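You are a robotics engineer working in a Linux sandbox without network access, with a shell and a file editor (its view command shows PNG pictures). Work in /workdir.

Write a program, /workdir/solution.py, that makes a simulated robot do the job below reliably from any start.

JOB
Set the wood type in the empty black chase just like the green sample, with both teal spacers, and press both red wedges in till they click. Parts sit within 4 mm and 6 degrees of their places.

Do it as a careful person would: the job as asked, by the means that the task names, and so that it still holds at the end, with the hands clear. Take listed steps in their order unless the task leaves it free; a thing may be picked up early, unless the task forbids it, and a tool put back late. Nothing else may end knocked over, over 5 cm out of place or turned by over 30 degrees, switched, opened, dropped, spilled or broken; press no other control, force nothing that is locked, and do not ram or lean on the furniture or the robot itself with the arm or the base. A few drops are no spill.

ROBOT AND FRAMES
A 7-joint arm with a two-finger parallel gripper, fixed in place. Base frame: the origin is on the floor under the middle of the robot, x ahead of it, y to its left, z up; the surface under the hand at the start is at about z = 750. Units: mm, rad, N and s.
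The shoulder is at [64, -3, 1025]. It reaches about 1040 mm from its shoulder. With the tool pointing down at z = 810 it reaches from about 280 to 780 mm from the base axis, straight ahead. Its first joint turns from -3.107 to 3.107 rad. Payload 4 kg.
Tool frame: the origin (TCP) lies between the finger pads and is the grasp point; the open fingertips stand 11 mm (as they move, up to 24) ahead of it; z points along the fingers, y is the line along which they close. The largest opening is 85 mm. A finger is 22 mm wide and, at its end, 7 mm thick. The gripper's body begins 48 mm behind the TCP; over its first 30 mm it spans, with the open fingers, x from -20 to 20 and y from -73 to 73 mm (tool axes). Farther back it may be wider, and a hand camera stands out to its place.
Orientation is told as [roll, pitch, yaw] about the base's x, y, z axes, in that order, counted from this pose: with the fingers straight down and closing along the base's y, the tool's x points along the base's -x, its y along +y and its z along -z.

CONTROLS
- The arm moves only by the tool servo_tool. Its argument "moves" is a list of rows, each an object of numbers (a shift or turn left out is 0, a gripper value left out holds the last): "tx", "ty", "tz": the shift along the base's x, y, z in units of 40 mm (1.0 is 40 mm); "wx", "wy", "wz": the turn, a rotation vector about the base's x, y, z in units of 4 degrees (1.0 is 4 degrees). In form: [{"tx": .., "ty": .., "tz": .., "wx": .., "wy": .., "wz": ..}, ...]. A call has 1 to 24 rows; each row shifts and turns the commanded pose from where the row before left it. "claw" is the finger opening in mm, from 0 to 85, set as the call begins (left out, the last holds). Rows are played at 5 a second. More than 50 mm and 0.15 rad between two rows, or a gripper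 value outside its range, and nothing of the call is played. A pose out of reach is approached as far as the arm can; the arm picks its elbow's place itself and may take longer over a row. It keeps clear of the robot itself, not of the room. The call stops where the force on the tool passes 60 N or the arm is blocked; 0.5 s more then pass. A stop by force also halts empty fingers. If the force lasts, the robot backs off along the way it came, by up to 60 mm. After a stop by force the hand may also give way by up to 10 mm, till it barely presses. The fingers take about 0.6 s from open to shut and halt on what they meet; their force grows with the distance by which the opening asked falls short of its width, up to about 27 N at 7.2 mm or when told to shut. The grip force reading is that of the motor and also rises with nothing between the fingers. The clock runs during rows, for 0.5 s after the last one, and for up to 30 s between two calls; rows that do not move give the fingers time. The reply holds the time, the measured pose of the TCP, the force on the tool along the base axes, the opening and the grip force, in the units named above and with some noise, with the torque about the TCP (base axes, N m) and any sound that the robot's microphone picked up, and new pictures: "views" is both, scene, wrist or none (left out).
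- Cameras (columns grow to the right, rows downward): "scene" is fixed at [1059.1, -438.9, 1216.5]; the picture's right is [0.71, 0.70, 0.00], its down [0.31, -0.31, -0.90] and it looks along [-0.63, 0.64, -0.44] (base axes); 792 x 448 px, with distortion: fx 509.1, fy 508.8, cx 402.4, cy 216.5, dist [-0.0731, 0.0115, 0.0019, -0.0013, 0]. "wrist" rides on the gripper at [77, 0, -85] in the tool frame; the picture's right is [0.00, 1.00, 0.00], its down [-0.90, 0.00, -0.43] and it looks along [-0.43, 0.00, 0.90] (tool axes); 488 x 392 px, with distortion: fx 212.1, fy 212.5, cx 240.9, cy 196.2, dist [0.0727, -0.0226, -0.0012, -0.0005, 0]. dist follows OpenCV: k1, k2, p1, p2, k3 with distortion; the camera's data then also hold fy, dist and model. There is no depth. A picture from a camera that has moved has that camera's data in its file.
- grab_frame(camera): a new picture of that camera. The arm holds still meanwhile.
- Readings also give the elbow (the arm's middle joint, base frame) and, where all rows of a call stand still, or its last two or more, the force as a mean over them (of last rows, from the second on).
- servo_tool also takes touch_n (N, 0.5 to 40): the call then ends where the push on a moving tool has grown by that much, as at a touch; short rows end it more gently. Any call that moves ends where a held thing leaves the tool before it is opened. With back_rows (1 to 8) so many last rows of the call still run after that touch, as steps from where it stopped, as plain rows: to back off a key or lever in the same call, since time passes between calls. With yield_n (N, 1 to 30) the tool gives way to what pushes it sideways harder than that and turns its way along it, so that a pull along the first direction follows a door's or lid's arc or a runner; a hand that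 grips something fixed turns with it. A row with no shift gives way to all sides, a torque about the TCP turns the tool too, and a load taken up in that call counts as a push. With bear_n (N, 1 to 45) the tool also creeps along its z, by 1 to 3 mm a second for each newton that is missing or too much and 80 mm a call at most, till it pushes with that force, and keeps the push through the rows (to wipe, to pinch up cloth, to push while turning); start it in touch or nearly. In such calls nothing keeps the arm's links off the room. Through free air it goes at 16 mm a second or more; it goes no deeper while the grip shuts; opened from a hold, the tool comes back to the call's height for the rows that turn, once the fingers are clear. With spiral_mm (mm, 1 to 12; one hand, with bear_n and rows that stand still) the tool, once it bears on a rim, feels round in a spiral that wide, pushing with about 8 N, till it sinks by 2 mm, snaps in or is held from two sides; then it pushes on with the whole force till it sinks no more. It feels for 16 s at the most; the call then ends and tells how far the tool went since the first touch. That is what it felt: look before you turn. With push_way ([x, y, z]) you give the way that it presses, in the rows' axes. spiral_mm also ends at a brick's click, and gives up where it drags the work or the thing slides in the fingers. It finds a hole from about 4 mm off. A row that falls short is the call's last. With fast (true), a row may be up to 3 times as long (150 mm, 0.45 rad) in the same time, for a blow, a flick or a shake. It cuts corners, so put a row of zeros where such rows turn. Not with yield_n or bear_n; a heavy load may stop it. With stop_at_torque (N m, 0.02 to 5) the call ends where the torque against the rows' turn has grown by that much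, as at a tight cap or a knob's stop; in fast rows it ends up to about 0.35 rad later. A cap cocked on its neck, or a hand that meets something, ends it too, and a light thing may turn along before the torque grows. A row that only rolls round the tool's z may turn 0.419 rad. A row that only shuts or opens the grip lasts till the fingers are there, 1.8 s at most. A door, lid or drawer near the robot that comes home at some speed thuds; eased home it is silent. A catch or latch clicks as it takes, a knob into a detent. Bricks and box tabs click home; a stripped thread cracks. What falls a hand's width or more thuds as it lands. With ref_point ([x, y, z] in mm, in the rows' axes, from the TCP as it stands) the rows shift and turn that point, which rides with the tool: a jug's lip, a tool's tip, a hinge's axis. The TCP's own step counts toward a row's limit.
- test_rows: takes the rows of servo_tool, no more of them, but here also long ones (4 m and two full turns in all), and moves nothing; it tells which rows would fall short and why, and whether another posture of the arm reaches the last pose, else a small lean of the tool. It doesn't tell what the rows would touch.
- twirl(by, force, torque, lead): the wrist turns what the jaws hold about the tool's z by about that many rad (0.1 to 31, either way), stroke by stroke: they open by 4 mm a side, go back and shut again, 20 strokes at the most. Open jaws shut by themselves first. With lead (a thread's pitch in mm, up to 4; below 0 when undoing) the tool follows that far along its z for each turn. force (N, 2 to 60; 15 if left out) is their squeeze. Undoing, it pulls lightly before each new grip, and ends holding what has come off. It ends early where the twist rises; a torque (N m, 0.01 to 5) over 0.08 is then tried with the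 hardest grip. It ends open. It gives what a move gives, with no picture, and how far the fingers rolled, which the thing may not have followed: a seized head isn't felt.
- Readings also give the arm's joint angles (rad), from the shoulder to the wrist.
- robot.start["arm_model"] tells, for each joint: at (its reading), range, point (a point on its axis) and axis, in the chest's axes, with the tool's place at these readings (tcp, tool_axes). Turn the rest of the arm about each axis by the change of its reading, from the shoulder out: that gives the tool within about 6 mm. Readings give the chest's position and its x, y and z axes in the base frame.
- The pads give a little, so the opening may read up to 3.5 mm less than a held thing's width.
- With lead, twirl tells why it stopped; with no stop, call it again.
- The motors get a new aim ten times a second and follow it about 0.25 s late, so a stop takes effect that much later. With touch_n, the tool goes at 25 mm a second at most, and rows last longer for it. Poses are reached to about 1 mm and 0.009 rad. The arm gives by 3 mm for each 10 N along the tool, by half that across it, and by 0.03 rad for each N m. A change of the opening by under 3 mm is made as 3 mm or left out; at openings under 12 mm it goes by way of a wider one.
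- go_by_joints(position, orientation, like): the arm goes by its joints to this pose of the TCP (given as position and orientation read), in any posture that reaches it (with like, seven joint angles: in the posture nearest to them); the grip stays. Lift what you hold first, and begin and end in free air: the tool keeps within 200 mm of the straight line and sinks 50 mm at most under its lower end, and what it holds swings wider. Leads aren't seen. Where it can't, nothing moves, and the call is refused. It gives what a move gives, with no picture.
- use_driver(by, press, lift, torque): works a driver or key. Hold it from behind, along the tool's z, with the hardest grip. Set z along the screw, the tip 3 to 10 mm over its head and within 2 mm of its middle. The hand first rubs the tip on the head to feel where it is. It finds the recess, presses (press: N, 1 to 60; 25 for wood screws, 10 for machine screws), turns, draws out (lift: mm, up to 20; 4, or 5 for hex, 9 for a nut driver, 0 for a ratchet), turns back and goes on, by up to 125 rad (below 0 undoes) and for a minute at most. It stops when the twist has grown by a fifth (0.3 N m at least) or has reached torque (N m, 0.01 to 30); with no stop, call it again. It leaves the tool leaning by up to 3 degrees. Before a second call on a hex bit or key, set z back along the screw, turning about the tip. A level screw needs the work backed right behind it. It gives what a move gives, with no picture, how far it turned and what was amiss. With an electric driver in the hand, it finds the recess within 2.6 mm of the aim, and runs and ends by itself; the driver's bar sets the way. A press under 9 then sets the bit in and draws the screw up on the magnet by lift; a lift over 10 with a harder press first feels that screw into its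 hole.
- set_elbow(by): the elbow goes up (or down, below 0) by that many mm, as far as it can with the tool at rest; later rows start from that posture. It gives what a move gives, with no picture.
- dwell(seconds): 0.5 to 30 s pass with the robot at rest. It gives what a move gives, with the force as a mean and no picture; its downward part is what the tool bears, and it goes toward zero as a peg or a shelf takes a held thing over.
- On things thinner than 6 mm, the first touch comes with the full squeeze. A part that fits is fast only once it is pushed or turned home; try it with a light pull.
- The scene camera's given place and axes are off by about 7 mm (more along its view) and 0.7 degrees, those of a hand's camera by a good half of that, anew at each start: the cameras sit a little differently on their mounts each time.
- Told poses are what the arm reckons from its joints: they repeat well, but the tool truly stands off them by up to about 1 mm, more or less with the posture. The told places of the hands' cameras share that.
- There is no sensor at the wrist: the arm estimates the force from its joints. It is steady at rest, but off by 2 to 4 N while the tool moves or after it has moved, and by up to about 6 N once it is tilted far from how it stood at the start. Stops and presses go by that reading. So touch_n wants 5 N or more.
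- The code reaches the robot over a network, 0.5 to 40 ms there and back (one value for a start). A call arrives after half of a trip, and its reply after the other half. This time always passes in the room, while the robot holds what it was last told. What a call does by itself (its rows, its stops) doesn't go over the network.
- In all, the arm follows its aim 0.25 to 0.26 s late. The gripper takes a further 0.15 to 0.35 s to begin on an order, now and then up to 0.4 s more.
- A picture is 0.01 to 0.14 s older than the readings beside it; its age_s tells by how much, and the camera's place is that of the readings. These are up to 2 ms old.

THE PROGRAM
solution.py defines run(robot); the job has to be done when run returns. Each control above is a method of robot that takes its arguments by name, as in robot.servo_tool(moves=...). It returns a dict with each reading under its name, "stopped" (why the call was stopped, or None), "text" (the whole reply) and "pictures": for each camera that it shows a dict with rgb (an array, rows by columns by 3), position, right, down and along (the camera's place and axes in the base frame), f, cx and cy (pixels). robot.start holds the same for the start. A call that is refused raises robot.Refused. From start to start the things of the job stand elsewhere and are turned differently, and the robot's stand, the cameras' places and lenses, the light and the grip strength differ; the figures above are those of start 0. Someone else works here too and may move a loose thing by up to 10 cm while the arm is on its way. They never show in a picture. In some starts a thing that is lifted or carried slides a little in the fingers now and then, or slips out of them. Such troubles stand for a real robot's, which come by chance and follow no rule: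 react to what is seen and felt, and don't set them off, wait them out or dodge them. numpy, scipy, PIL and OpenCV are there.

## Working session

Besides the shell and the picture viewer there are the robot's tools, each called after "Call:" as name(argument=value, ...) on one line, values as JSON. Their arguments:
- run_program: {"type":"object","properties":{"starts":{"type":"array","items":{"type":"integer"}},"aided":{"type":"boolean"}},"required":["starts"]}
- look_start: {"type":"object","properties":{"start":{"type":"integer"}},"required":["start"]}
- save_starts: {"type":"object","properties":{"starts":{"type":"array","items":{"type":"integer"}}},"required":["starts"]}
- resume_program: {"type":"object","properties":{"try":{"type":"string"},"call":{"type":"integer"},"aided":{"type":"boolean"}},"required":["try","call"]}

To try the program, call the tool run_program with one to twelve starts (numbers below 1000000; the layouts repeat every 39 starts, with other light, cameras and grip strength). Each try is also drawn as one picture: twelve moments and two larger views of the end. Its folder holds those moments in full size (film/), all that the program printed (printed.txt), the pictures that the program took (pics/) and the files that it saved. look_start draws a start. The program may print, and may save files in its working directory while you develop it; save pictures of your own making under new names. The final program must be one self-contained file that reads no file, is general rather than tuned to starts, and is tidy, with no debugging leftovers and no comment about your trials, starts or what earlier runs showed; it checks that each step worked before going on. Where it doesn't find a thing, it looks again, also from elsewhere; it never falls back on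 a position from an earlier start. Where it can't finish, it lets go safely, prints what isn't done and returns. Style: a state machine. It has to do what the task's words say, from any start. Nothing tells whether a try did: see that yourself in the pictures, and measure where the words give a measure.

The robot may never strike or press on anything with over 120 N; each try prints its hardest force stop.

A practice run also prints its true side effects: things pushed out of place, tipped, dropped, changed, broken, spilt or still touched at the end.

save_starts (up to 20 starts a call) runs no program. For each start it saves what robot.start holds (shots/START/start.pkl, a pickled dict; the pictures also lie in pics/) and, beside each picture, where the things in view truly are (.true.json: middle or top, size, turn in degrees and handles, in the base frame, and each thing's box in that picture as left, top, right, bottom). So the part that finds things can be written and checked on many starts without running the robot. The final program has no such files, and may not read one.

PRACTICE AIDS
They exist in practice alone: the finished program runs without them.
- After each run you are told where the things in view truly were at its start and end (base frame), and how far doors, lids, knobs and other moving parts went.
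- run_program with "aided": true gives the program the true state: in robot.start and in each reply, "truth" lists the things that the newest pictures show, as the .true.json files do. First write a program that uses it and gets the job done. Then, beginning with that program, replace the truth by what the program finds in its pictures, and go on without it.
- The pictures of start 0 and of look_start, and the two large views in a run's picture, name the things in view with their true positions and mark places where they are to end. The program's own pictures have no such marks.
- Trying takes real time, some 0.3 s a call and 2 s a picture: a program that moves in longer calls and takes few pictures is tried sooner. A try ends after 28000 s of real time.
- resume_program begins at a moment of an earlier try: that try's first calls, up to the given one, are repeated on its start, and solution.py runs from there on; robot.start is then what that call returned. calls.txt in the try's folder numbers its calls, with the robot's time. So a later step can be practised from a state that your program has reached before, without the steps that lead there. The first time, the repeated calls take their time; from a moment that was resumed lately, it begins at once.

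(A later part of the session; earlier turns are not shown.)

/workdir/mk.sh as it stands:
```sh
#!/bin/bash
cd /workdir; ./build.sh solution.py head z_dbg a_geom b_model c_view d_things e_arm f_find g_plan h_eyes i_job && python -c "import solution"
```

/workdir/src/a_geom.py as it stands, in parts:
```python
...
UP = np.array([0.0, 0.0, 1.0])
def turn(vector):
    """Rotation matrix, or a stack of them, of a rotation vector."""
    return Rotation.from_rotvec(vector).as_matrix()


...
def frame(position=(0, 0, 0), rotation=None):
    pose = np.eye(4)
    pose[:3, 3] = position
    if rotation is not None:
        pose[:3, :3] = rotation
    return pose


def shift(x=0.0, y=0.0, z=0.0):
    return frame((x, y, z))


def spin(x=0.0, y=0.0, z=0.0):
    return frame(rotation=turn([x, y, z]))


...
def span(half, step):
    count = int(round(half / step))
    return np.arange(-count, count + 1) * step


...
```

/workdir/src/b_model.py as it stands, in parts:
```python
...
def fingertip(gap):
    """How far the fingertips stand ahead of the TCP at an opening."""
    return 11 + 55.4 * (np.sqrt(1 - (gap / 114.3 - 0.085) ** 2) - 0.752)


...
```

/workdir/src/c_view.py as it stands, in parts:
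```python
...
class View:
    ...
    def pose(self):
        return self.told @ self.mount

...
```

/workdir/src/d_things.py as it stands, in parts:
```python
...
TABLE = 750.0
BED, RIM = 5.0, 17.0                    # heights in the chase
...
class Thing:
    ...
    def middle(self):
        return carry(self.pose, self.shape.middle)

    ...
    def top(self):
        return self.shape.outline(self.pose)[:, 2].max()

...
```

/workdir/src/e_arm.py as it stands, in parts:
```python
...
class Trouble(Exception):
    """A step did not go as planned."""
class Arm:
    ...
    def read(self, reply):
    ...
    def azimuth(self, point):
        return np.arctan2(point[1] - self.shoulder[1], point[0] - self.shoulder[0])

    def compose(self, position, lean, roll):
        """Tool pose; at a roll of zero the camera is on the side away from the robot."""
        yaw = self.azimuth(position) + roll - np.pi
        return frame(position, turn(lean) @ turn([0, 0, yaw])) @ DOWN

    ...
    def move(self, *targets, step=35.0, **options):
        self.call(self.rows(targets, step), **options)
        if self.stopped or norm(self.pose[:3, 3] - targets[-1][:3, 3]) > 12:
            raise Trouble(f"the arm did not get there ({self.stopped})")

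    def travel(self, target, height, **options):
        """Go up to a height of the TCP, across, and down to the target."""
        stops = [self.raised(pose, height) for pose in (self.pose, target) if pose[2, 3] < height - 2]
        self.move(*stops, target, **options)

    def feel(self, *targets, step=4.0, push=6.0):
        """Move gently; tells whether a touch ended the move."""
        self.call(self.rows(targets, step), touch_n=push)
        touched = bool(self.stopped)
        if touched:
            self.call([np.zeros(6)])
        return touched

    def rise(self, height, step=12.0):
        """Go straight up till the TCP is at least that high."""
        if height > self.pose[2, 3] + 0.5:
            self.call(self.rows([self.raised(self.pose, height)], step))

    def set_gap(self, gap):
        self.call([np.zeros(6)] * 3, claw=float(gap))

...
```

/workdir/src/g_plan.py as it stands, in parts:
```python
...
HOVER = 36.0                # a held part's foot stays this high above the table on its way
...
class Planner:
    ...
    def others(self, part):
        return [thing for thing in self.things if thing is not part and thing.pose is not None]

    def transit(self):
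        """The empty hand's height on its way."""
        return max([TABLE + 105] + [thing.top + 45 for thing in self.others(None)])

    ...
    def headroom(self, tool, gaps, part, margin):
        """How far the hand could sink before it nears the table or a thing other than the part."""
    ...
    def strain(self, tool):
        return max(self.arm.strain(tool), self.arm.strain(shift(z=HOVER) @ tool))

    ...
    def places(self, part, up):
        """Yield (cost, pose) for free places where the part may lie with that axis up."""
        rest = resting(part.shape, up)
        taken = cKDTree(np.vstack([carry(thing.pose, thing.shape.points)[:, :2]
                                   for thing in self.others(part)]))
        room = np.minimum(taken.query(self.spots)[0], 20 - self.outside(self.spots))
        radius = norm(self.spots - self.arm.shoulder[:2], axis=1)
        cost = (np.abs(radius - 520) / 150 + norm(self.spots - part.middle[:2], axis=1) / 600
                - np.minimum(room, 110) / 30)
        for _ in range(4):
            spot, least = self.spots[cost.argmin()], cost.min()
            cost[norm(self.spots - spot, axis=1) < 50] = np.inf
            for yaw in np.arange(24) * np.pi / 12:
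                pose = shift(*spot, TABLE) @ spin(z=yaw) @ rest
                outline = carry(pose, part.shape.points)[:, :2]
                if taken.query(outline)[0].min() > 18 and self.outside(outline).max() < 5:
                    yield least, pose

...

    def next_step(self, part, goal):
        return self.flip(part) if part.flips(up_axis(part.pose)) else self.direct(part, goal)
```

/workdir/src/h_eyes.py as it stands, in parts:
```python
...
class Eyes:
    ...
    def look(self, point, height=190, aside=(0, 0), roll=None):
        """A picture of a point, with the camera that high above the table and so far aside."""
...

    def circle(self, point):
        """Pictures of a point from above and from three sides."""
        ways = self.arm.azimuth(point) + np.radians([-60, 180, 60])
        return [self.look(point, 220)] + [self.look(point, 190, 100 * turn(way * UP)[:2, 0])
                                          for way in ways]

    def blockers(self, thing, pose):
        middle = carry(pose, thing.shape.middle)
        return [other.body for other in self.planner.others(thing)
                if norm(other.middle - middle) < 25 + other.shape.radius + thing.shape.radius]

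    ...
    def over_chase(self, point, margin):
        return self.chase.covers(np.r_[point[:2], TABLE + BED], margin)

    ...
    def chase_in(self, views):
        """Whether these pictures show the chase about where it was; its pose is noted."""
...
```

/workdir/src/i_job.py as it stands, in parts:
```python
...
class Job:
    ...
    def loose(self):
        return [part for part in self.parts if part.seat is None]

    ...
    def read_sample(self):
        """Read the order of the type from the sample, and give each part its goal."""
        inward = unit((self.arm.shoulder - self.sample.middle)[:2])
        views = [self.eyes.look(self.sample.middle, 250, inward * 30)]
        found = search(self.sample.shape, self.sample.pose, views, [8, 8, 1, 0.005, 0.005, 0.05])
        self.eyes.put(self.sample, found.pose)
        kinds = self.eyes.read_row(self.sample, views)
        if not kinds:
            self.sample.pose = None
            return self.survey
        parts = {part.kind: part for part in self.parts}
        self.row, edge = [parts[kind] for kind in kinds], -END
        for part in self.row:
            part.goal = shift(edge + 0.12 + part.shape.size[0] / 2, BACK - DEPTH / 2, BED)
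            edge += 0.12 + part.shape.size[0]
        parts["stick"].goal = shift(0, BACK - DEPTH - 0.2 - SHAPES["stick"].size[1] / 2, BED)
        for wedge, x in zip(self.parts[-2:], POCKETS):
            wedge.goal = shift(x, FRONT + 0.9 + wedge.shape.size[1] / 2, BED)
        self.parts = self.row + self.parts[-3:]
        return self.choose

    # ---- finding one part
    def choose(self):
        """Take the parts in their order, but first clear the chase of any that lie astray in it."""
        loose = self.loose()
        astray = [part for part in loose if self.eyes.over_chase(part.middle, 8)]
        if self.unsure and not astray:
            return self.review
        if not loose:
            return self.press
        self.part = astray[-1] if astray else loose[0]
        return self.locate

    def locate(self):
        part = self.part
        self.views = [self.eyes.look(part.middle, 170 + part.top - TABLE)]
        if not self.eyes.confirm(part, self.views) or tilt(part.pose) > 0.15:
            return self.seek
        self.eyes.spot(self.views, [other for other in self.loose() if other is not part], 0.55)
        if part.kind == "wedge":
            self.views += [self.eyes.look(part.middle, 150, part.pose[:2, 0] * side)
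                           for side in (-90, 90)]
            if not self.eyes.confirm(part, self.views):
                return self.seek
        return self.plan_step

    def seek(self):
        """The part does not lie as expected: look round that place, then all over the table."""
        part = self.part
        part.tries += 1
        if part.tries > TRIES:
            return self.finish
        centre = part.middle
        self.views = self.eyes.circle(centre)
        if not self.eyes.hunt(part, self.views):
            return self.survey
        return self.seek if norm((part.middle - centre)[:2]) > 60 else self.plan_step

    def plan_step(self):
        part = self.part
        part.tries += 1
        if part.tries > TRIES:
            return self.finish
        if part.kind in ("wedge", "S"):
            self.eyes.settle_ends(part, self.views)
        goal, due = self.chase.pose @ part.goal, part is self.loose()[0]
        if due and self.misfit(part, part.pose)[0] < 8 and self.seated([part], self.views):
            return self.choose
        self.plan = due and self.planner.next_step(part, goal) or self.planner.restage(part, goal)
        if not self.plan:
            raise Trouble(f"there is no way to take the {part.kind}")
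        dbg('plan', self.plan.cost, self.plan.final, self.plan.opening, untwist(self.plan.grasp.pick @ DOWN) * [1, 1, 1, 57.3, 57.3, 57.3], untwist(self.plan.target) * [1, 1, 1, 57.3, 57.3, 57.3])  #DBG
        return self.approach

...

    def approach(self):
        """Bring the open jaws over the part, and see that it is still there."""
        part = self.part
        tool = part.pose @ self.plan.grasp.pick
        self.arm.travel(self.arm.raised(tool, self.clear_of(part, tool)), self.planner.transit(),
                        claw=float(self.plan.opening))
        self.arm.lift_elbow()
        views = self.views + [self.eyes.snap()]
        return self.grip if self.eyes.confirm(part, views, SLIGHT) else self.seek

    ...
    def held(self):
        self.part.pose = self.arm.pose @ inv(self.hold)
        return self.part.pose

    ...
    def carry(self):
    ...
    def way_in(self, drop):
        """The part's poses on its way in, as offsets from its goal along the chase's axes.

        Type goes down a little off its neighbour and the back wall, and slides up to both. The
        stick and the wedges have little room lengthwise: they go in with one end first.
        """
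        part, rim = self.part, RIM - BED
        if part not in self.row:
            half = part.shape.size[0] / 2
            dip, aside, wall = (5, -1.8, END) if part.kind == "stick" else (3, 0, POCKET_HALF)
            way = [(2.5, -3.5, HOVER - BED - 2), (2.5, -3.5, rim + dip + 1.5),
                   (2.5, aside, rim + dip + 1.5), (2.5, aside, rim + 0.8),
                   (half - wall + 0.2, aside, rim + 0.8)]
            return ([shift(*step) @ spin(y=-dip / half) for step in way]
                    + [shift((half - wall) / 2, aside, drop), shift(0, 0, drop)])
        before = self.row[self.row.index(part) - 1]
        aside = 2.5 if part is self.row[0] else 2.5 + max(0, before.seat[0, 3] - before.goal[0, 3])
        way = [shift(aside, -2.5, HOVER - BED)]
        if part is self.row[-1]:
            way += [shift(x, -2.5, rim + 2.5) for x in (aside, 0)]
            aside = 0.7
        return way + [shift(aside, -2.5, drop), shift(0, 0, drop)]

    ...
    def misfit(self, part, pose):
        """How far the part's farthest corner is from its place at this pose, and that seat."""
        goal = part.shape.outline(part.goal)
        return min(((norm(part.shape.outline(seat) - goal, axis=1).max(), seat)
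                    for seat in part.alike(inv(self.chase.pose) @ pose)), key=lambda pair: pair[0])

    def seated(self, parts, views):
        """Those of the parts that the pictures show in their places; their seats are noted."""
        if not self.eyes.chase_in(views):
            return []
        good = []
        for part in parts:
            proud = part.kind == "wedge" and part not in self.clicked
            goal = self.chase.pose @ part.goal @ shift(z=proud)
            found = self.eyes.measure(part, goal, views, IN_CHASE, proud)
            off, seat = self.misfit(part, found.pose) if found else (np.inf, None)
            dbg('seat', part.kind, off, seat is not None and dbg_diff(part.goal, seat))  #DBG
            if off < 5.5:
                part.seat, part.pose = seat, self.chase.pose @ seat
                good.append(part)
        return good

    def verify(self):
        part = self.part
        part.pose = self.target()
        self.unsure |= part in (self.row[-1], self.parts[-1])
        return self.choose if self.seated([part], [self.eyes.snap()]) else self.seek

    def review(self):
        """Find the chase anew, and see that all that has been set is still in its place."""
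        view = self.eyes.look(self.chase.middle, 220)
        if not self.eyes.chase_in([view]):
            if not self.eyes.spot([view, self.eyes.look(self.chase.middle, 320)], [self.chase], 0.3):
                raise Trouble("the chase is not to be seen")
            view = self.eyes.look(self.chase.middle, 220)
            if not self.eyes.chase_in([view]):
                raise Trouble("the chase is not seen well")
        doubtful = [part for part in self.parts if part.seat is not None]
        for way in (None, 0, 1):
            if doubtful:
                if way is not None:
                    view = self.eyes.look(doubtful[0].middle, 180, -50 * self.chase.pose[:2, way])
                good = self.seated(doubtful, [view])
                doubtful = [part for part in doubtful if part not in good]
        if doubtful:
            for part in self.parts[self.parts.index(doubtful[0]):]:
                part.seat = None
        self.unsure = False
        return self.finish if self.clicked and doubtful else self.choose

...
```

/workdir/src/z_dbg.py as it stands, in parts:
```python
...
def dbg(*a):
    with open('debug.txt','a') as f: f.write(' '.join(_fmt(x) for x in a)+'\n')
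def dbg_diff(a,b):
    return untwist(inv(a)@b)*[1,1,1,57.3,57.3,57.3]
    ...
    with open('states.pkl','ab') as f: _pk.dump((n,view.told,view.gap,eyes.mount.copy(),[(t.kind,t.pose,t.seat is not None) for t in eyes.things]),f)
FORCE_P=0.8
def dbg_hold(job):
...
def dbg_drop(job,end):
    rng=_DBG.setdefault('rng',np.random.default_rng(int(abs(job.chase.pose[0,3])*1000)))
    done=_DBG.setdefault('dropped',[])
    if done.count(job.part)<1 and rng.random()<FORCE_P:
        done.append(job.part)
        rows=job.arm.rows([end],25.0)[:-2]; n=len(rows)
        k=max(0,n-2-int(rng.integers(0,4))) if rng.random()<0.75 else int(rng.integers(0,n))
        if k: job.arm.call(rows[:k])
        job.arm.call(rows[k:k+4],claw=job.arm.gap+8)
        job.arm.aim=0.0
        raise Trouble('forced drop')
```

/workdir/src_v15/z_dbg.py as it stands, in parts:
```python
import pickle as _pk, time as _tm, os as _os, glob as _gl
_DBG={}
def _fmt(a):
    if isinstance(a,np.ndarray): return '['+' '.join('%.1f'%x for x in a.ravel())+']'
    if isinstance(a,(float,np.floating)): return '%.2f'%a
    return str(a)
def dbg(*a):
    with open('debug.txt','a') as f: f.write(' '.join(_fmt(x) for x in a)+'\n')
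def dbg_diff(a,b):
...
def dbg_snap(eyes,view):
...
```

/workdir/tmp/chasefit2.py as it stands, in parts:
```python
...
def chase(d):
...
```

View /workdir/tmp/a.png

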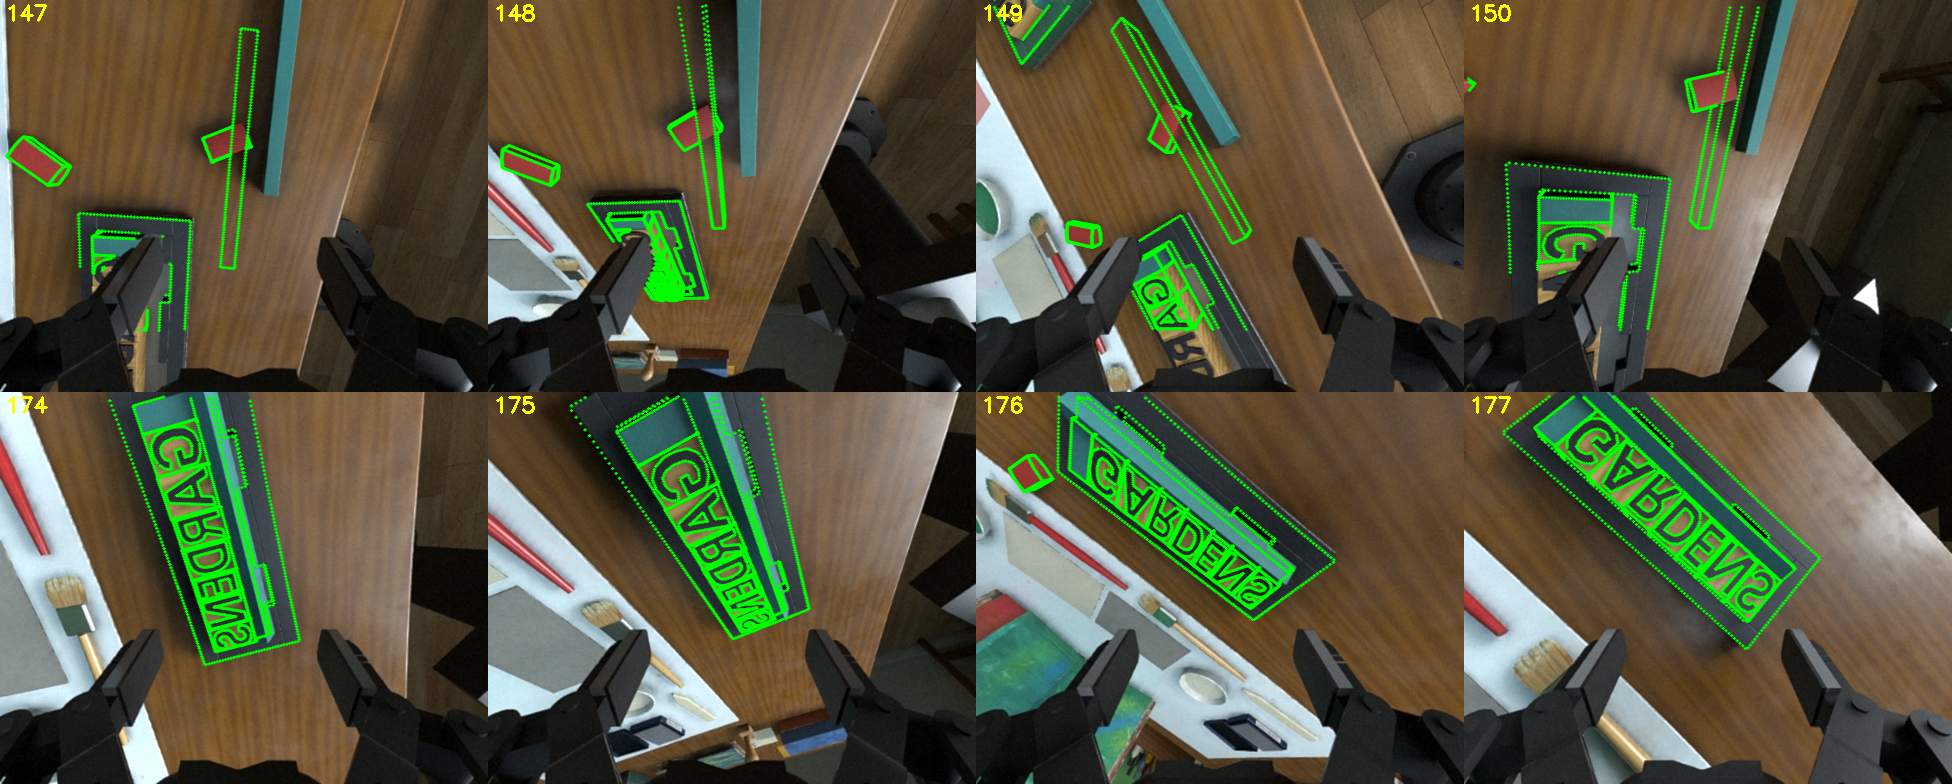

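```bash
cd /workdir; python - <<'EOF'
def sub(f,a,b,cnt=1):
    s=open(f).read(); assert a in s,(f,a); open(f,'w').write(s.replace(a,b,cnt))
def between(f,a,b,new):
    s=open(f).read(); i=s.index(a); j=s.index(b,i); open(f,'w').write(s[:i]+new+s[j:])
J='src/i_job.py'
between(J,'''        Type goes down a little off''','''        before = self.row[''','''        Type goes down a little off its neighbour and the back wall, and slides up to both. The
        stick and the wedges have little room lengthwise: their left end dips in first and slides
        up to its wall, which takes the right end off the rim.
        """
        part, rim, hover = self.part, RIM - BED, HOVER - BED
        if part.kind == "stick":
            way = [(6, -3.5, hover - 2), (6, -3.5, rim + 7), (6, -1.8, rim + 7), (6, -1.8, drop),
                   (-3, -1.8, drop), (-3, 0, drop)]
            return [shift(*step) @ spin(y=-0.048) for step in way]
        if part.kind == "wedge":
            way = [(2.5, -3.5, hover - 2), (2.5, -3.5, rim + 5), (2.5, 0, rim + 5), (2.5, 0, rim),
                   (-0.7, 0, rim)]
            return ([shift(*step) @ spin(y=-0.16) for step in way]
                    + [shift(-0.4, 0, drop), shift(0, 0, drop)])
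''')
sub(J,'way = [shift(aside, -2.5, HOVER - BED)]','way = [shift(aside, -2.5, hover)]')
sub(J,'if off < 5.5:','if off < 4.3:')
sub(J,'self.misfit(part, part.pose)[0] < 8','self.misfit(part, part.pose)[0] < 5')
sub(J,'self.unsure |= part in (self.row[-1], self.parts[-1])','self.unsure |= part not in self.row[:-1]')
between(J,'    def review(self):','        if doubtful:\n            for part in self.parts[','''    def review(self):
        """Find the chase anew, and see from its sides that all that has been set is in place."""
        aside = 100 * self.chase.pose[:2, 1]
        aside *= -1 if aside @ (self.chase.middle - self.arm.shoulder)[:2] > 0 else 1
        view = self.eyes.look(self.chase.middle, 200, aside)
        if not self.eyes.chase_in([view]):
            if not self.eyes.spot([view, self.eyes.look(self.chase.middle, 320)], [self.chase], 0.3):
                raise Trouble("the chase is not to be seen")
            view = self.eyes.look(self.chase.middle, 200, aside)
            if not self.eyes.chase_in([view]):
                raise Trouble("the chase is not seen well")
        doubtful = [part for part in self.parts if part.seat is not None]
        for way in (0, np.pi, 0.7):
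            if doubtful and way:
                view = self.eyes.look(doubtful[0].middle, 190, turn(way * UP)[:2, :2] @ aside)
            good = self.seated(doubtful, [view]) if doubtful else []
            doubtful = [part for part in doubtful if part not in good]
''')
sub(J,'''        part = self.part
        self.views = [self.eyes.look(part.middle, 170 + part.top - TABLE)]
''','''        part = self.part
        if self.eyes.over_chase(part.middle, 8):
            return self.seek
        self.views = [self.eyes.look(part.middle, part.top - TABLE + 155 + 0.6 * part.shape.radius)]
''')
sub(J,'self.views = self.eyes.circle(centre)','self.views = self.eyes.circle(part)')
sub(J,'''        if not self.plan:
            raise Trouble(f"there is no way to take the {part.kind}")
''','''        if not self.plan:
            return self.nudge
''')
sub(J,'''    def approach(self):''','''    def nudge(self):
        """The jaws cannot get round the part: draw it clear with the shut fingertips on its top."""
        part = self.part
        spot = np.r_[part.middle[:2], part.top + fingertip(0)]
        tool = min((self.arm.compose(spot, np.zeros(3), roll) for roll in span(2.1, 0.35)),
                   key=lambda tool: self.planner.strain(tool)
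                   - min(self.planner.headroom(tool, [0], part, 1.0), 10) / 10)
        self.arm.travel(shift(z=20) @ tool, self.planner.transit(), claw=0.0)
        if self.arm.feel(shift(z=-10) @ tool):
            self.arm.feel(shift(*16 * self.planner.way_out(part) - UP) @ self.arm.pose, push=15.0)
        dbg('nudge', self.planner.way_out(part), dbg_diff(tool, self.arm.pose), self.arm.force)  #DBG
        self.arm.rise(self.planner.transit())
        self.unsure = True
        return self.seek

    def approach(self):''')
sub('src/g_plan.py','''    def next_step(''','''    def way_out(self, part):
        """The level direction that takes a part farthest from what stands about as high as it."""
        high = cKDTree(np.vstack([self.corners] + [
            carry(thing.pose, thing.shape.points)[:, :2]
            for thing in self.others(part) if thing.top > part.top - 12]))
        outline = carry(part.pose, part.shape.points)[:, :2]
        return max((turn(way * UP)[:, 0] for way in span(np.pi, np.pi / 12)),
                   key=lambda way: high.query(outline + 15 * way[:2])[0].clip(0, 30).mean())

    def next_step(''')
sub('src/g_plan.py','np.abs(radius - 520) / 150','np.abs(radius - 580) / 150')
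between('src/h_eyes.py','    def circle(','    def blockers(','''    def circle(self, thing):
        """Pictures of a thing's place from above and from three sides."""
        point, height = thing.middle, 165 + 1.2 * thing.shape.radius
        ways = self.arm.azimuth(point) + np.radians([-60, 180, 60])
        return [self.look(point, height + 25)] + [
            self.look(point, height, 0.52 * height * turn(way * UP)[:2, 0]) for way in ways]

''')
EOF
./mk.sh; for s in 80 82 87; do echo "== $s"; grep -A1 "^ hunt" runs/017_start$s/debug.txt | grep "^measure\|^==" | cut -c1-120; done; grep -B12 -A25 "met something beside the S" runs/017_start82/debug.txt | grep -v "^ hunt\|^snap" | cut -c1-170;  grep -B16 -A25 "did not get the R" runs/017_start82/debug.txt | grep -v "^ hunt\|^snap" | cut -c1-170
```

```text
== 80
measure E 4 flat sup 0.92 0.91 895 worst 0.91 col 1.00 d [0.2 0.1 -0.1 0.4 -0.7 0.0]
== survey D
measure D 4 flat sup 0.91 0.89 676 worst 0.92 col 1.00 d [0.2 -0.0 -0.3 -0.6 -1.2 -0.3]
measure D 4 flat sup 0.94 0.94 604 worst 0.89 col 1.00 d [-0.2 0.0 -0.1 0.8 1.5 0.1]
measure R 4 flat sup 0.77 0.78 1018 worst 0.68 col 1.00 d [0.4 0.1 0.0 -0.1 -0.9 -0.2]
measure R 4 flat sup 0.91 0.89 1090 worst 0.93 col 1.00 d [-0.1 -0.0 0.1 -0.0 0.5 -0.0]
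measure A 4 flat sup 0.95 0.96 919 worst 0.99 col 1.00 d [0.1 0.0 -0.2 0.2 -0.3 0.0]
measure A 4 flat sup 0.97 0.97 1046 worst 0.96 col 1.00 d [0.0 0.0 -0.0 0.2 -0.1 0.0]
measure block 4 flat sup 0.96 0.96 539 worst 0.93 col 1.00 d [-0.4 0.1 0.1 0.4 1.4 0.1]
measure wedge 4 flat sup 0.93 0.94 691 worst 0.83 col 1.00 d [0.0 0.0 0.0 -0.3 0.1 0.6]
measure wedge 4 flat sup 0.96 0.95 633 worst 0.86 col 1.00 d [-0.0 0.1 -0.0 0.3 0.0 -0.3]
== 82
measure S 4 flat sup 0.75 0.77 963 worst 0.92 col 1.00 d [0.5 -0.3 0.9 -0.4 -0.9 -0.5]
measure S 4 flat sup 0.66 0.72 903 worst 0.68 col 1.00 d [-0.5 -0.0 -0.5 -0.6 -1.6 0.3]
measure N 4 flat sup 0.88 0.87 1300 worst 0.80 col 1.00 d [-0.1 -0.0 0.1 -0.1 0.2 -0.0]
measure R 4 flat sup 0.76 0.82 1114 worst 0.96 col 1.00 d [0.4 0.2 0.5 0.5 -0.8 -0.1]
measure A 4 flat sup 0.87 0.88 1172 worst 0.93 col 1.00 d [-0.5 -0.1 0.2 -0.5 1.2 0.0]
measure G 4 flat sup 0.93 0.93 1076 worst 0.91 col 1.00 d [-0.1 -0.2 0.1 -0.6 0.4 0.1]
measure block 4 FREE sup 0.30 0.76 586 worst 0.88 col 1.00 d [-0.0 -0.0 0.0 -0.0 0.0 0.0]
measure stick 4 FREE sup 0.29 0.83 854 worst 0.90 col 1.00 d [0.1 -0.0 -0.0 -0.1 -0.0 -0.0]
measure wedge 4 flat sup 0.92 0.93 674 worst 0.88 col 1.00 d [0.0 0.6 0.1 0.3 -0.1 -0.2]
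measure wedge 4 flat sup 0.91 0.92 702 worst 0.90 col 1.00 d [0.2 0.2 0.1 -0.6 -0.4 1.2]
measure wedge 4 FREE sup 0.77 0.87 688 worst 0.57 col 1.00 d [0.0 0.0 -0.0 0.0 0.0 -0.0]
== 87
measure S 4 FREE sup 0.46 0.87 1040 worst 0.85 col 1.00 d [0.0 -0.0 0.0 -0.1 -0.1 -0.0]
measure N 4 flat sup 0.67 0.73 961 worst 0.66 col 1.00 d [0.7 -0.1 -1.5 -0.3 -7.1 0.1]
measure E 4 flat sup 0.71 0.77 867 worst 0.65 col 1.00 d [0.9 0.0 -0.3 -0.3 -2.6 -0.4]
measure E 4 flat sup 0.80 0.79 860 worst 0.50 col 1.00 d [-0.2 -0.0 -0.0 0.1 1.1 -0.1]
measure D 4 flat sup 0.90 0.90 685 worst 0.88 col 1.00 d [0.1 0.0 -0.4 0.3 -0.1 0.1]
measure R 4 FREE sup 0.48 0.84 1143 worst 0.84 col 1.00 d [0.0 -0.0 -0.0 -0.0 -0.0 -0.0]
measure A 4 flat sup 0.79 0.74 857 worst 0.62 col 1.00 d [-0.4 -0.0 0.1 -0.1 0.6 -0.1]
== survey stick
measure stick 4 FREE sup 0.32 0.89 1029 worst 0.70 col 1.00 d [0.0 -0.0 0.0 0.0 0.0 0.0]
measure stick 4 FREE sup 0.38 0.88 1088 worst 0.69 col 1.00 d [0.0 -0.0 0.0 0.0 -0.0 -0.0]
measure stick 4 FREE sup 0.38 0.90 1083 worst 0.69 col 1.00 d [0.0 0.0 -0.0 0.0 -0.0 0.0]
measure stick 4 FREE sup 0.37 0.91 1085 worst 0.69 col 1.00 d [-0.0 -0.0 0.0 0.0 0.0 0.0]
measure stick 4 FREE sup 0.35 0.92 1083 worst 0.70 col 1.00 d [0.0 0.0 0.0 0.0 0.0 -0.0]
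measure stick 4 FREE sup 0.38 0.91 1087 worst 0.68 col 1.00 d [-0.0 0.0 0.0 0.0 -0.0 0.0]
measure stick 4 FREE sup 0.35 0.91 1090 worst 0.74 col 1.00 d [-0.0 -0.0 0.0 -0.0 0.0 0.0]
measure stick 4 FREE sup 0.37 0.88 1086 worst 0.71 col 1.00 d [-0.0 -0.0 0.0 -0.0 0.0 0.0]
measure stick 4 FREE sup 0.37 0.94 1085 worst 0.68 col 1.00 d [-0.0 -0.0 0.0 0.0 0.0 0.0]
spot G 0.81 [383.4 448.5 761.0] 0.49
spot R 0.78 [240.8 394.7 761.6] 0.48
== plan_step S
measure S 1 FREE sup 0.89 0.99 195 worst 0.99 col 1.00 d [-0.0 -0.0 -0.1 -0.1 0.0 0.0]
measure S 1 FREE sup 0.62 0.72 189 worst 0.72 col 0.99 d [0.2 0.0 -0.2 0.2 -0.1 -0.2]
ends S [(0.99, 195), (0.72, 189)]
plan 0.17 True 58.00 [0.0 0.0 34.0 0.0 0.0 180.0] [580.8 282.3 755.0 0.0 -0.0 169.7]
== approach S
measure S 2 flat sup 0.87 0.89 430 worst 0.86 col 1.00 d [1.1 0.2 1.7 0.2 -2.6 0.3]
== grip S
REPLY stopped in row 5: the force on the tool changed by as much as was asked; the commanded pose now lies on the row's line, as far along as the tool got None t 110.30 [
TROUBLE the fingers met something beside the S
== recover S
== seek S
measure S 4 flat sup 0.75 0.77 963 worst 0.92 col 1.00 d [0.5 -0.3 0.9 -0.4 -0.9 -0.5]
== plan_step S
measure S 4 flat sup 0.75 0.77 963 worst 0.92 col 1.00 d [0.0 0.0 -0.0 0.0 -0.0 -0.0]
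measure S 4 flat sup 0.65 0.68 963 worst 0.70 col 1.00 d [0.2 -0.3 0.0 -0.0 0.0 0.1]
ends S [(0.747, 963), (0.646, 963)]
plan 0.17 True 58.00 [0.0 0.0 34.0 0.0 0.0 180.0] [580.8 282.3 755.0 0.0 -0.0 169.7]
== approach S
== verify D
chase 1.00 403 [-0.1 0.0 -0.1 -0.1 0.0 0.0]
measure D 1 flat sup 0.89 0.89 210 worst 0.89 col 1.00 d [0.5 -0.4 -0.1 0.1 -0.2 -0.6]
seat D 0.91 [0.5 -0.4 -0.1 0.1 -0.2 -0.6]
== choose D
== locate R
measure R 1 flat sup 1.00 1.00 211 worst 1.00 col 1.00 d [-0.3 -0.8 -0.0 -0.0 -0.0 0.1]
== plan_step R
plan 0.15 True 58.00 [3.0 0.0 34.0 0.0 0.0 0.0] [478.0 300.2 755.1 -0.4 -0.1 169.7]
== approach R
measure R 2 flat sup 0.76 0.78 474 worst 0.89 col 1.00 d [-0.1 0.0 -0.2 0.0 0.0 -0.2]
== grip R
grip 0.00 [0.3 0.3 -1.0 0.2 0.1 -0.1] [-0.3 3.2 0.2]
TROUBLE the jaws did not get the R
== recover R
== seek R
measure R 4 flat sup 0.76 0.82 1114 worst 0.96 col 1.00 d [0.4 0.2 0.5 0.5 -0.8 -0.1]
== plan_step R
plan 0.15 True 58.00 [3.0 0.0 34.0 0.0 0.0 0.0] [478.0 300.2 755.1 -0.4 -0.1 169.7]
== approach R
measure R 5 flat sup 0.74 0.78 1377 worst 0.93 col 1.00 d [0.2 0.1 0.3 -0.0 0.0 -0.1]
== grip R
```

```bash
cd /workdir; grep -B22 -A22 "met something beside the S" runs/017_start82/debug.txt | cut -c1-330 | grep -v "^spot" | head -42; grep -A9 "did not get the R" runs/017_start82/debug.txt | cut -c1-150; grep -A9 "^== seek D" runs/017_start80/debug.txt | head -12 | cut -c1-150
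```

```text
== read_sample None
snap 17 cpu 44.82
row {'S': np.float64(-92.4), 'N': np.float64(-65.1), 'E': np.float64(-39.9), 'D': np.float64(-15.4), 'R': np.float64(11.9), 'A': np.float64(41.3), 'G': np.float64(72.1), 'block': np.float64(95.9)}
== choose None
== locate S
snap 18 cpu 45.42
measure S 1 FREE sup 0.89 0.99 193 worst 0.99 col 1.00 d [-0.9 -1.9 -1.7 -0.2 2.6 -0.3]
== plan_step S
measure S 1 FREE sup 0.89 0.99 195 worst 0.99 col 1.00 d [-0.0 -0.0 -0.1 -0.1 0.0 0.0]
measure S 1 FREE sup 0.62 0.72 189 worst 0.72 col 0.99 d [0.2 0.0 -0.2 0.2 -0.1 -0.2]
ends S [(0.99, 195), (0.72, 189)]
plan 0.17 True 58.00 [0.0 0.0 34.0 0.0 0.0 180.0] [580.8 282.3 755.0 0.0 -0.0 169.7]
== approach S
snap 19 cpu 48.41
measure S 2 flat sup 0.87 0.89 430 worst 0.86 col 1.00 d [1.1 0.2 1.7 0.2 -2.6 0.3]
== grip S
REPLY stopped in row 5: the force on the tool changed by as much as was asked; the commanded pose now lies on the row's line, as far along as the tool got None t 110.30 [327.7 390.3 795.5] 58.30
TROUBLE the fingers met something beside the S
== recover S
== seek S
snap 20 cpu 49.06
snap 21 cpu 49.10
snap 22 cpu 49.15
snap 23 cpu 49.19
 hunt 0.92 worth 0.51 sup 0.77 looks 1.00 [326.8 390.5 760.2] [-0.0 0.0 1.0] 1.01 89.50
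 hunt 0.74 worth 0.44 sup 0.68 looks 1.00 [326.7 390.6 759.9] [-0.0 -0.0 1.0] 0.77 -90.80
 hunt 0.65 worth 0.49 sup 0.76 looks 1.00 [326.8 390.7 760.2] [0.0 0.0 1.0] 0.72 89.10
 hunt 0.65 worth 0.51 sup 0.76 looks 1.00 [326.8 390.5 760.2] [-0.0 0.0 1.0] 1.02 89.51
 hunt 0.64 worth 0.43 sup 0.68 looks 1.00 [326.7 390.6 759.9] [-0.0 -0.0 1.0] 0.68 -90.77
 hunt 0.61 worth 0.50 sup 0.76 looks 1.00 [326.8 390.5 760.2] [-0.0 0.0 1.0] 1.05 89.50
 hunt 0.60 worth 0.51 sup 0.76 looks 1.00 [326.9 390.5 760.2] [-0.0 0.0 1.0] 0.98 89.51
 hunt 0.59 worth 0.41 sup 0.67 looks 1.00 [327.1 391.7 760.4] [0.0 -0.0 1.0] 4.50 91.11
 hunt 0.59 worth 0.43 sup 0.72 looks 1.00 [327.4 389.1 760.8] [-0.0 -0.0 1.0] 9.22 89.04
 hunt 0.56 worth 0.26 sup 0.78 looks 0.72 [326.7 390.6 756.9] [0.0 -0.0 -1.0] 0.70 89.24
 hunt 0.55 worth 0.22 sup 0.68 looks 0.67 [327.1 390.1 756.8] [1.0 -0.0 0.0] 3.09 102.02
 hunt 0.49 worth 0.17 sup 0.55 looks 0.67 [327.0 391.3 757.1] [-1.0 -0.0 0.0] 5.49 85.65
measure S 4 flat sup 0.75 0.77 963 worst 0.92 col 1.00 d [0.5 -0.3 0.9 -0.4 -0.9 -0.5]
== plan_step S
measure S 4 flat sup 0.75 0.77 963 worst 0.92 col 1.00 d [0.0 0.0 -0.0 0.0 -0.0 -0.0]
measure S 4 flat sup 0.65 0.68 963 worst 0.70 col 1.00 d [0.2 -0.3 0.0 -0.0 0.0 0.1]
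TROUBLE the jaws did not get the R
== recover R
== seek R
snap 56 cpu 118.75
snap 57 cpu 118.78
snap 58 cpu 118.81
snap 59 cpu 118.84
 hunt 0.94 worth 0.57 sup 0.82 looks 1.00 [199.9 427.8 760.4] [-0.0 -0.0 1.0] 0.48 -50.98
 hunt 0.77 worth 0.58 sup 0.82 looks 1.00 [199.9 427.8 760.3] [-0.0 -0.0 1.0] 0.54 -50.96
 hunt 0.71 worth 0.57 sup 0.81 looks 1.00 [199.9 427.9 760.4] [-0.0 -0.0 1.0] 0.99 -50.95
== seek D
snap 35 cpu 79.33
snap 36 cpu 79.36
snap 37 cpu 79.38
snap 38 cpu 79.42
 hunt 0.24 worth 0.04 sup 0.41 looks 0.38 [608.5 430.1 767.3] [-1.0 0.0 0.0] 2.25 -65.15
 hunt 0.24 worth 0.04 sup 0.40 looks 0.45 [609.0 430.3 763.8] [1.0 -0.0 0.0] 4.80 138.15
 hunt 0.21 worth 0.04 sup 0.46 looks 0.47 [604.9 432.7 766.1] [1.0 0.0 0.0] 13.51 -18.98
 hunt 0.18 worth 0.06 sup 0.48 looks 0.53 [618.4 435.7 767.9] [1.0 -0.0 0.0] 16.41 -179.61
 hunt 0.15 worth 0.04 sup 0.50 looks 0.47 [614.6 436.0 766.3] [-0.0 0.0 -1.0] 30.00 130.50
--
== seek D
```

```bash
cd /workdir; python - <<'EOF'
def sub(f,a,b,cnt=1):
    s=open(f).read(); assert a in s,(f,a); open(f,'w').write(s.replace(a,b,cnt))
J='src/i_job.py'
sub(J,'''        self.parts = self.row + self.parts[-3:]
''','''        self.parts = self.row + self.parts[-3:]
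        if STICK_ONLY: self.parts = [parts['stick']] + [p for p in self.parts if p.kind != 'stick']  #DBG
''')
sub(J,'''        if not loose:
            return self.press
''','''        if not loose:
            return self.press
        if STICK_ONLY and loose[0].kind != 'stick': return self.finish  #DBG
''')
sub('src/z_dbg.py','FORCE_P=0.8','FORCE_P=0.0\nSTICK_ONLY=True')
sub('src/z_dbg.py','''    if done.count(job.part)<1 and''','''    if STICK_ONLY and not done:
        done.append(job.part)
        P=job.held(); mid=frame(job.part.middle); ax=P[:3,0]
        opts=[shift(z=45)@mid@spin(*s*0.95*ax)@inv(mid)@job.arm.pose for s in (-1,1)]
        job.arm.move(shift(z=45)@job.arm.pose,min(opts,key=job.arm.strain))
        job.arm.move(shift(z=-35)@job.arm.pose)
        job.arm.set_gap(45); job.arm.rise(job.arm.pose[2,3]+50); job.arm.aim=0.0; job.arm.set_gap(0)
        raise Trouble('forced roll')
    if done.count(job.part)<1 and''')
EOF
./mk.sh
```

```text
(no output)
```

Call:
run_program(starts=[80,84,87])

```text
start 80: the program ran to its end; ended at 330 s after 147 calls; force stops 0; side effects: none; picture: runs/018_start80/film.png
truly, at the start (base frame, mm): black chase middle [574.0, 278.0, 758.0], turned -63.0 degrees; letter d block middle [486.0, 422.0, 762.0], turned -34.0 degrees; letter g block middle [361.0, 368.0, 762.0], turned -29.0 degrees; letter s block middle [285.0, 518.0, 762.0], turned -111.0 degrees; letter a block middle [300.0, 388.0, 762.0], turned -132.0 degrees; letter n block middle [194.0, 613.0, 762.0], turned 4.0 degrees; letter e block middle [415.0, 237.0, 762.0], turned 170.0 degrees; letter r block middle [206.0, 436.0, 762.0], turned -152.0 degrees; spacing block middle [845.0, 156.0, 760.0], turned 130.0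 degrees; spacing stick middle [713.0, -26.0, 760.0], turned 108.0 degrees; red wedge middle [475.0, 194.0, 756.0], turned 145.0 degrees; red wedge middle [750.0, 136.0, 756.0], turned -173.0 degrees; wooden paste brush middle [558.0, 502.0, 758.0], turned -43.0 degrees; red flat brush middle [724.0, 357.0, 758.0], turned -41.0 degrees; grey cover board middle [668.0, 527.0, 754.0], turned -42.0 degrees
truly, at the end (base frame, mm): black chase middle [574.0, 278.0, 758.0], turned -63.0 degrees; letter d block middle [486.0, 422.0, 762.0], turned -34.0 degrees; letter g block middle [361.0, 368.0, 762.0], turned -29.0 degrees; letter s block middle [285.0, 518.0, 762.0], turned -111.0 degrees; letter a block middle [300.0, 388.0, 762.0], turned -132.0 degrees; letter n block middle [194.0, 613.0, 762.0], turned 4.0 degrees; letter e block middle [415.0, 237.0, 762.0], turned 170.0 degrees; letter r block middle [206.0, 436.0, 762.0], turned -152.0 degrees; spacing block middle [845.0, 156.0, 760.0], turned 130.0 degrees; spacing stick middle [562.0, 272.0, 765.0], turned 117.0 degrees; red wedge middle [475.0, 194.0, 756.0], turned 145.0 degrees; red wedge middle [750.0, 136.0, 756.0], turned -173.0 degrees; red flat brush middle [724.0, 357.0, 758.0], turned -41.0 degrees; wooden paste brush middle [558.0, 502.0, 758.0], turned -43.0 degrees; cream cover board middle [788.0, 417.0, 754.0], turned -42.0 degrees; grey cover board middle [668.0, 527.0, 754.0], turned -42.0 degrees
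truly, parts that move: right table drawer slides from 0 (shut) to 320 (open) mm: 0 at the start, 0 to 0 on the way, 0 at the end; left table drawer slides from 0 (shut) to 320 (open) mm: 0 at the start, 0 to 0 on the way, 0 at the end
carry: forced roll
Not done: set the S, set the N, set the E, set the D, set the R, set the A, set the G, set the block, set the wedge, set the wedge, press a wedge home, press a wedge home.

start 84: the program ran to its end; ended at 714 s after 311 calls; force stops 0; side effects: none; picture: runs/018_start84/film.png
truly, at the start (base frame, mm): black chase middle [609.0, 264.0, 758.0], turned -23.0 degrees; letter d block middle [460.0, 466.0, 762.0], turned -15.0 degrees; letter g block middle [290.0, 518.0, 762.0], turned 91.0 degrees; letter s block middle [485.0, 204.0, 762.0], turned -156.0 degrees; letter a block middle [254.0, 423.0, 762.0], turned -175.0 degrees; letter n block middle [461.0, 376.0, 762.0], turned -47.0 degrees; letter e block middle [349.0, 469.0, 762.0], turned -165.0 degrees; letter r block middle [531.0, 121.0, 762.0], turned -170.0 degrees; spacing block middle [656.0, -52.0, 760.0], turned -128.0 degrees; spacing stick middle [731.0, -59.0, 760.0], turned -53.0 degrees; red wedge middle [771.0, 103.0, 756.0], turned -116.0 degrees; red wedge middle [713.0, 130.0, 756.0], turned 69.0 degrees; blue glued book block middle [172.0, 610.0, 786.0], turned 48.0 degrees; rust glued book block middle [169.0, 608.0, 762.0], turned 45.0 degrees; rubber stamp middle [325.0, 672.0, 789.0], turned -45.0 degrees; bone folder middle [501.0, 573.0, 756.0], turned -37.0 degrees
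truly, at the end (base frame, mm): black chase middle [609.0, 264.0, 758.0], turned -23.0 degrees; letter g block middle [290.0, 518.0, 762.0], turned 91.0 degrees; letter s block middle [485.0, 204.0, 762.0], turned -156.0 degrees; letter a block middle [254.0, 423.0, 762.0], turned -175.0 degrees; letter n block middle [461.0, 376.0, 762.0], turned -47.0 degrees; letter e block middle [349.0, 469.0, 762.0], turned -165.0 degrees; letter r block middle [530.0, 121.0, 762.0], turned -169.0 degrees; spacing block middle [656.0, -52.0, 760.0], turned -128.0 degrees; spacing stick middle [606.0, 206.0, 777.0], turned -62.0 degrees; red wedge middle [771.0, 103.0, 756.0], turned -116.0 degrees; red wedge middle [713.0, 130.0, 756.0], turned 69.0 degrees; wooden paste brush middle [629.0, 431.0, 758.0], turned -43.0 degrees; red flat brush middle [795.0, 286.0, 758.0], turned -41.0 degrees; grey cover board middle [739.0, 456.0, 754.0], turned -42.0 degrees; cream cover board middle [859.0, 346.0, 754.0], turned -42.0 degrees; paste dish middle [629.0, 545.0, 762.0], turned -45.0 degrees
carry: the stick did not come up (stopped in row 5: the held thing left the tool; the commanded pose is now the measured one)
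carry: forced roll
carry: the arm did not get there (stopped in row 5: the held thing left the tool; the commanded pose is now the measured one)
insert: the stick met something on its way in
insert: the stick met something on its way in
carry: the arm did not get there (stopped in row 3: the held thing left the tool; the commanded pose is now the measured one)
carry: the arm did not get there (stopped in row 3: the held thing left the tool; the commanded pose is now the measured one)
Not done: set the stick, set the S, set the N, set the E, set the D, set the R, set the A, set the G, set the block, set the wedge, set the wedge, press a wedge home, press a wedge home.

start 87: the program ran to its end; ended at 583 s after 257 calls; force stops 0; side effects: none; picture: runs/018_start87/film.png
truly, at the start (base frame, mm): black chase middle [532.0, 244.0, 758.0], turned -39.0 degrees; letter d block middle [356.0, 433.0, 762.0], turned 126.0 degrees; letter g block middle [173.0, 439.0, 762.0], turned 62.0 degrees; letter s block middle [524.0, 387.0, 762.0], turned 57.0 degrees; letter a block middle [249.0, 387.0, 762.0], turned 112.0 degrees; letter n block middle [372.0, 321.0, 762.0], turned -131.0 degrees; letter e block middle [440.0, 449.0, 762.0], turned 162.0 degrees; letter r block middle [412.0, 366.0, 762.0], turned -74.0 degrees; spacing block middle [699.0, 120.0, 760.0], turned -6.0 degrees; spacing stick middle [711.0, -114.0, 760.0], turned 144.0 degrees; red wedge middle [638.0, 58.0, 756.0], turned -103.0 degrees; red wedge middle [717.0, 211.0, 756.0], turned -165.0 degrees; wooden paste brush middle [558.0, 431.0, 758.0], turned -43.0 degrees; red flat brush middle [724.0, 286.0, 758.0], turned -41.0 degrees
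truly, at the end (base frame, mm): black chase middle [532.0, 244.0, 758.0], turned -39.0 degrees; letter d block middle [356.0, 433.0, 762.0], turned 126.0 degrees; letter g block middle [173.0, 439.0, 762.0], turned 62.0 degrees; letter s block middle [524.0, 387.0, 762.0], turned 57.0 degrees; letter a block middle [249.0, 387.0, 762.0], turned 112.0 degrees; letter n block middle [372.0, 321.0, 762.0], turned -131.0 degrees; letter e block middle [440.0, 449.0, 762.0], turned 162.0 degrees; letter r block middle [412.0, 366.0, 762.0], turned -74.0 degrees; spacing block middle [699.0, 120.0, 760.0], turned -6.0 degrees; spacing stick middle [524.0, 233.0, 765.0], turned 141.0 degrees; red wedge middle [590.0, 4.0, 756.0], turned -111.0 degrees; red wedge middle [717.0, 211.0, 756.0], turned -165.0 degrees; red flat brush middle [724.0, 286.0, 758.0], turned -41.0 degrees; wooden paste brush middle [558.0, 431.0, 758.0], turned -43.0 degrees; cream cover board middle [788.0, 346.0, 754.0], turned -42.0 degrees; grey cover board middle [668.0, 456.0, 754.0], turned -42.0 degrees
truly, parts that move: right table drawer slides from 0 (shut) to 320 (open) mm: 0 at the start, 0 to 0 on the way, 0 at the end; journal front cover turns from 90 (shut) to 0 (open) degrees: 88.7 at the start, 88.7 to 88.7 on the way, 88.7 at the end; cream journal page turns from 89 (shut) to 5 (open) degrees: 88.9 at the start, 88.9 to 88.9 on the way, 88.9 at the end
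carry: forced roll
carry: the arm did not get there (stopped in row 5: the held thing left the tool; the commanded pose is now the measured one)
insert: the stick met something on its way in
insert: the stick met something on its way in
insert: the stick met something on its way in
Not done: set the S, set the N, set the E, set the D, set the R, set the A, set the G, set the block, set the wedge, set the wedge, press a wedge home, press a wedge home.
```

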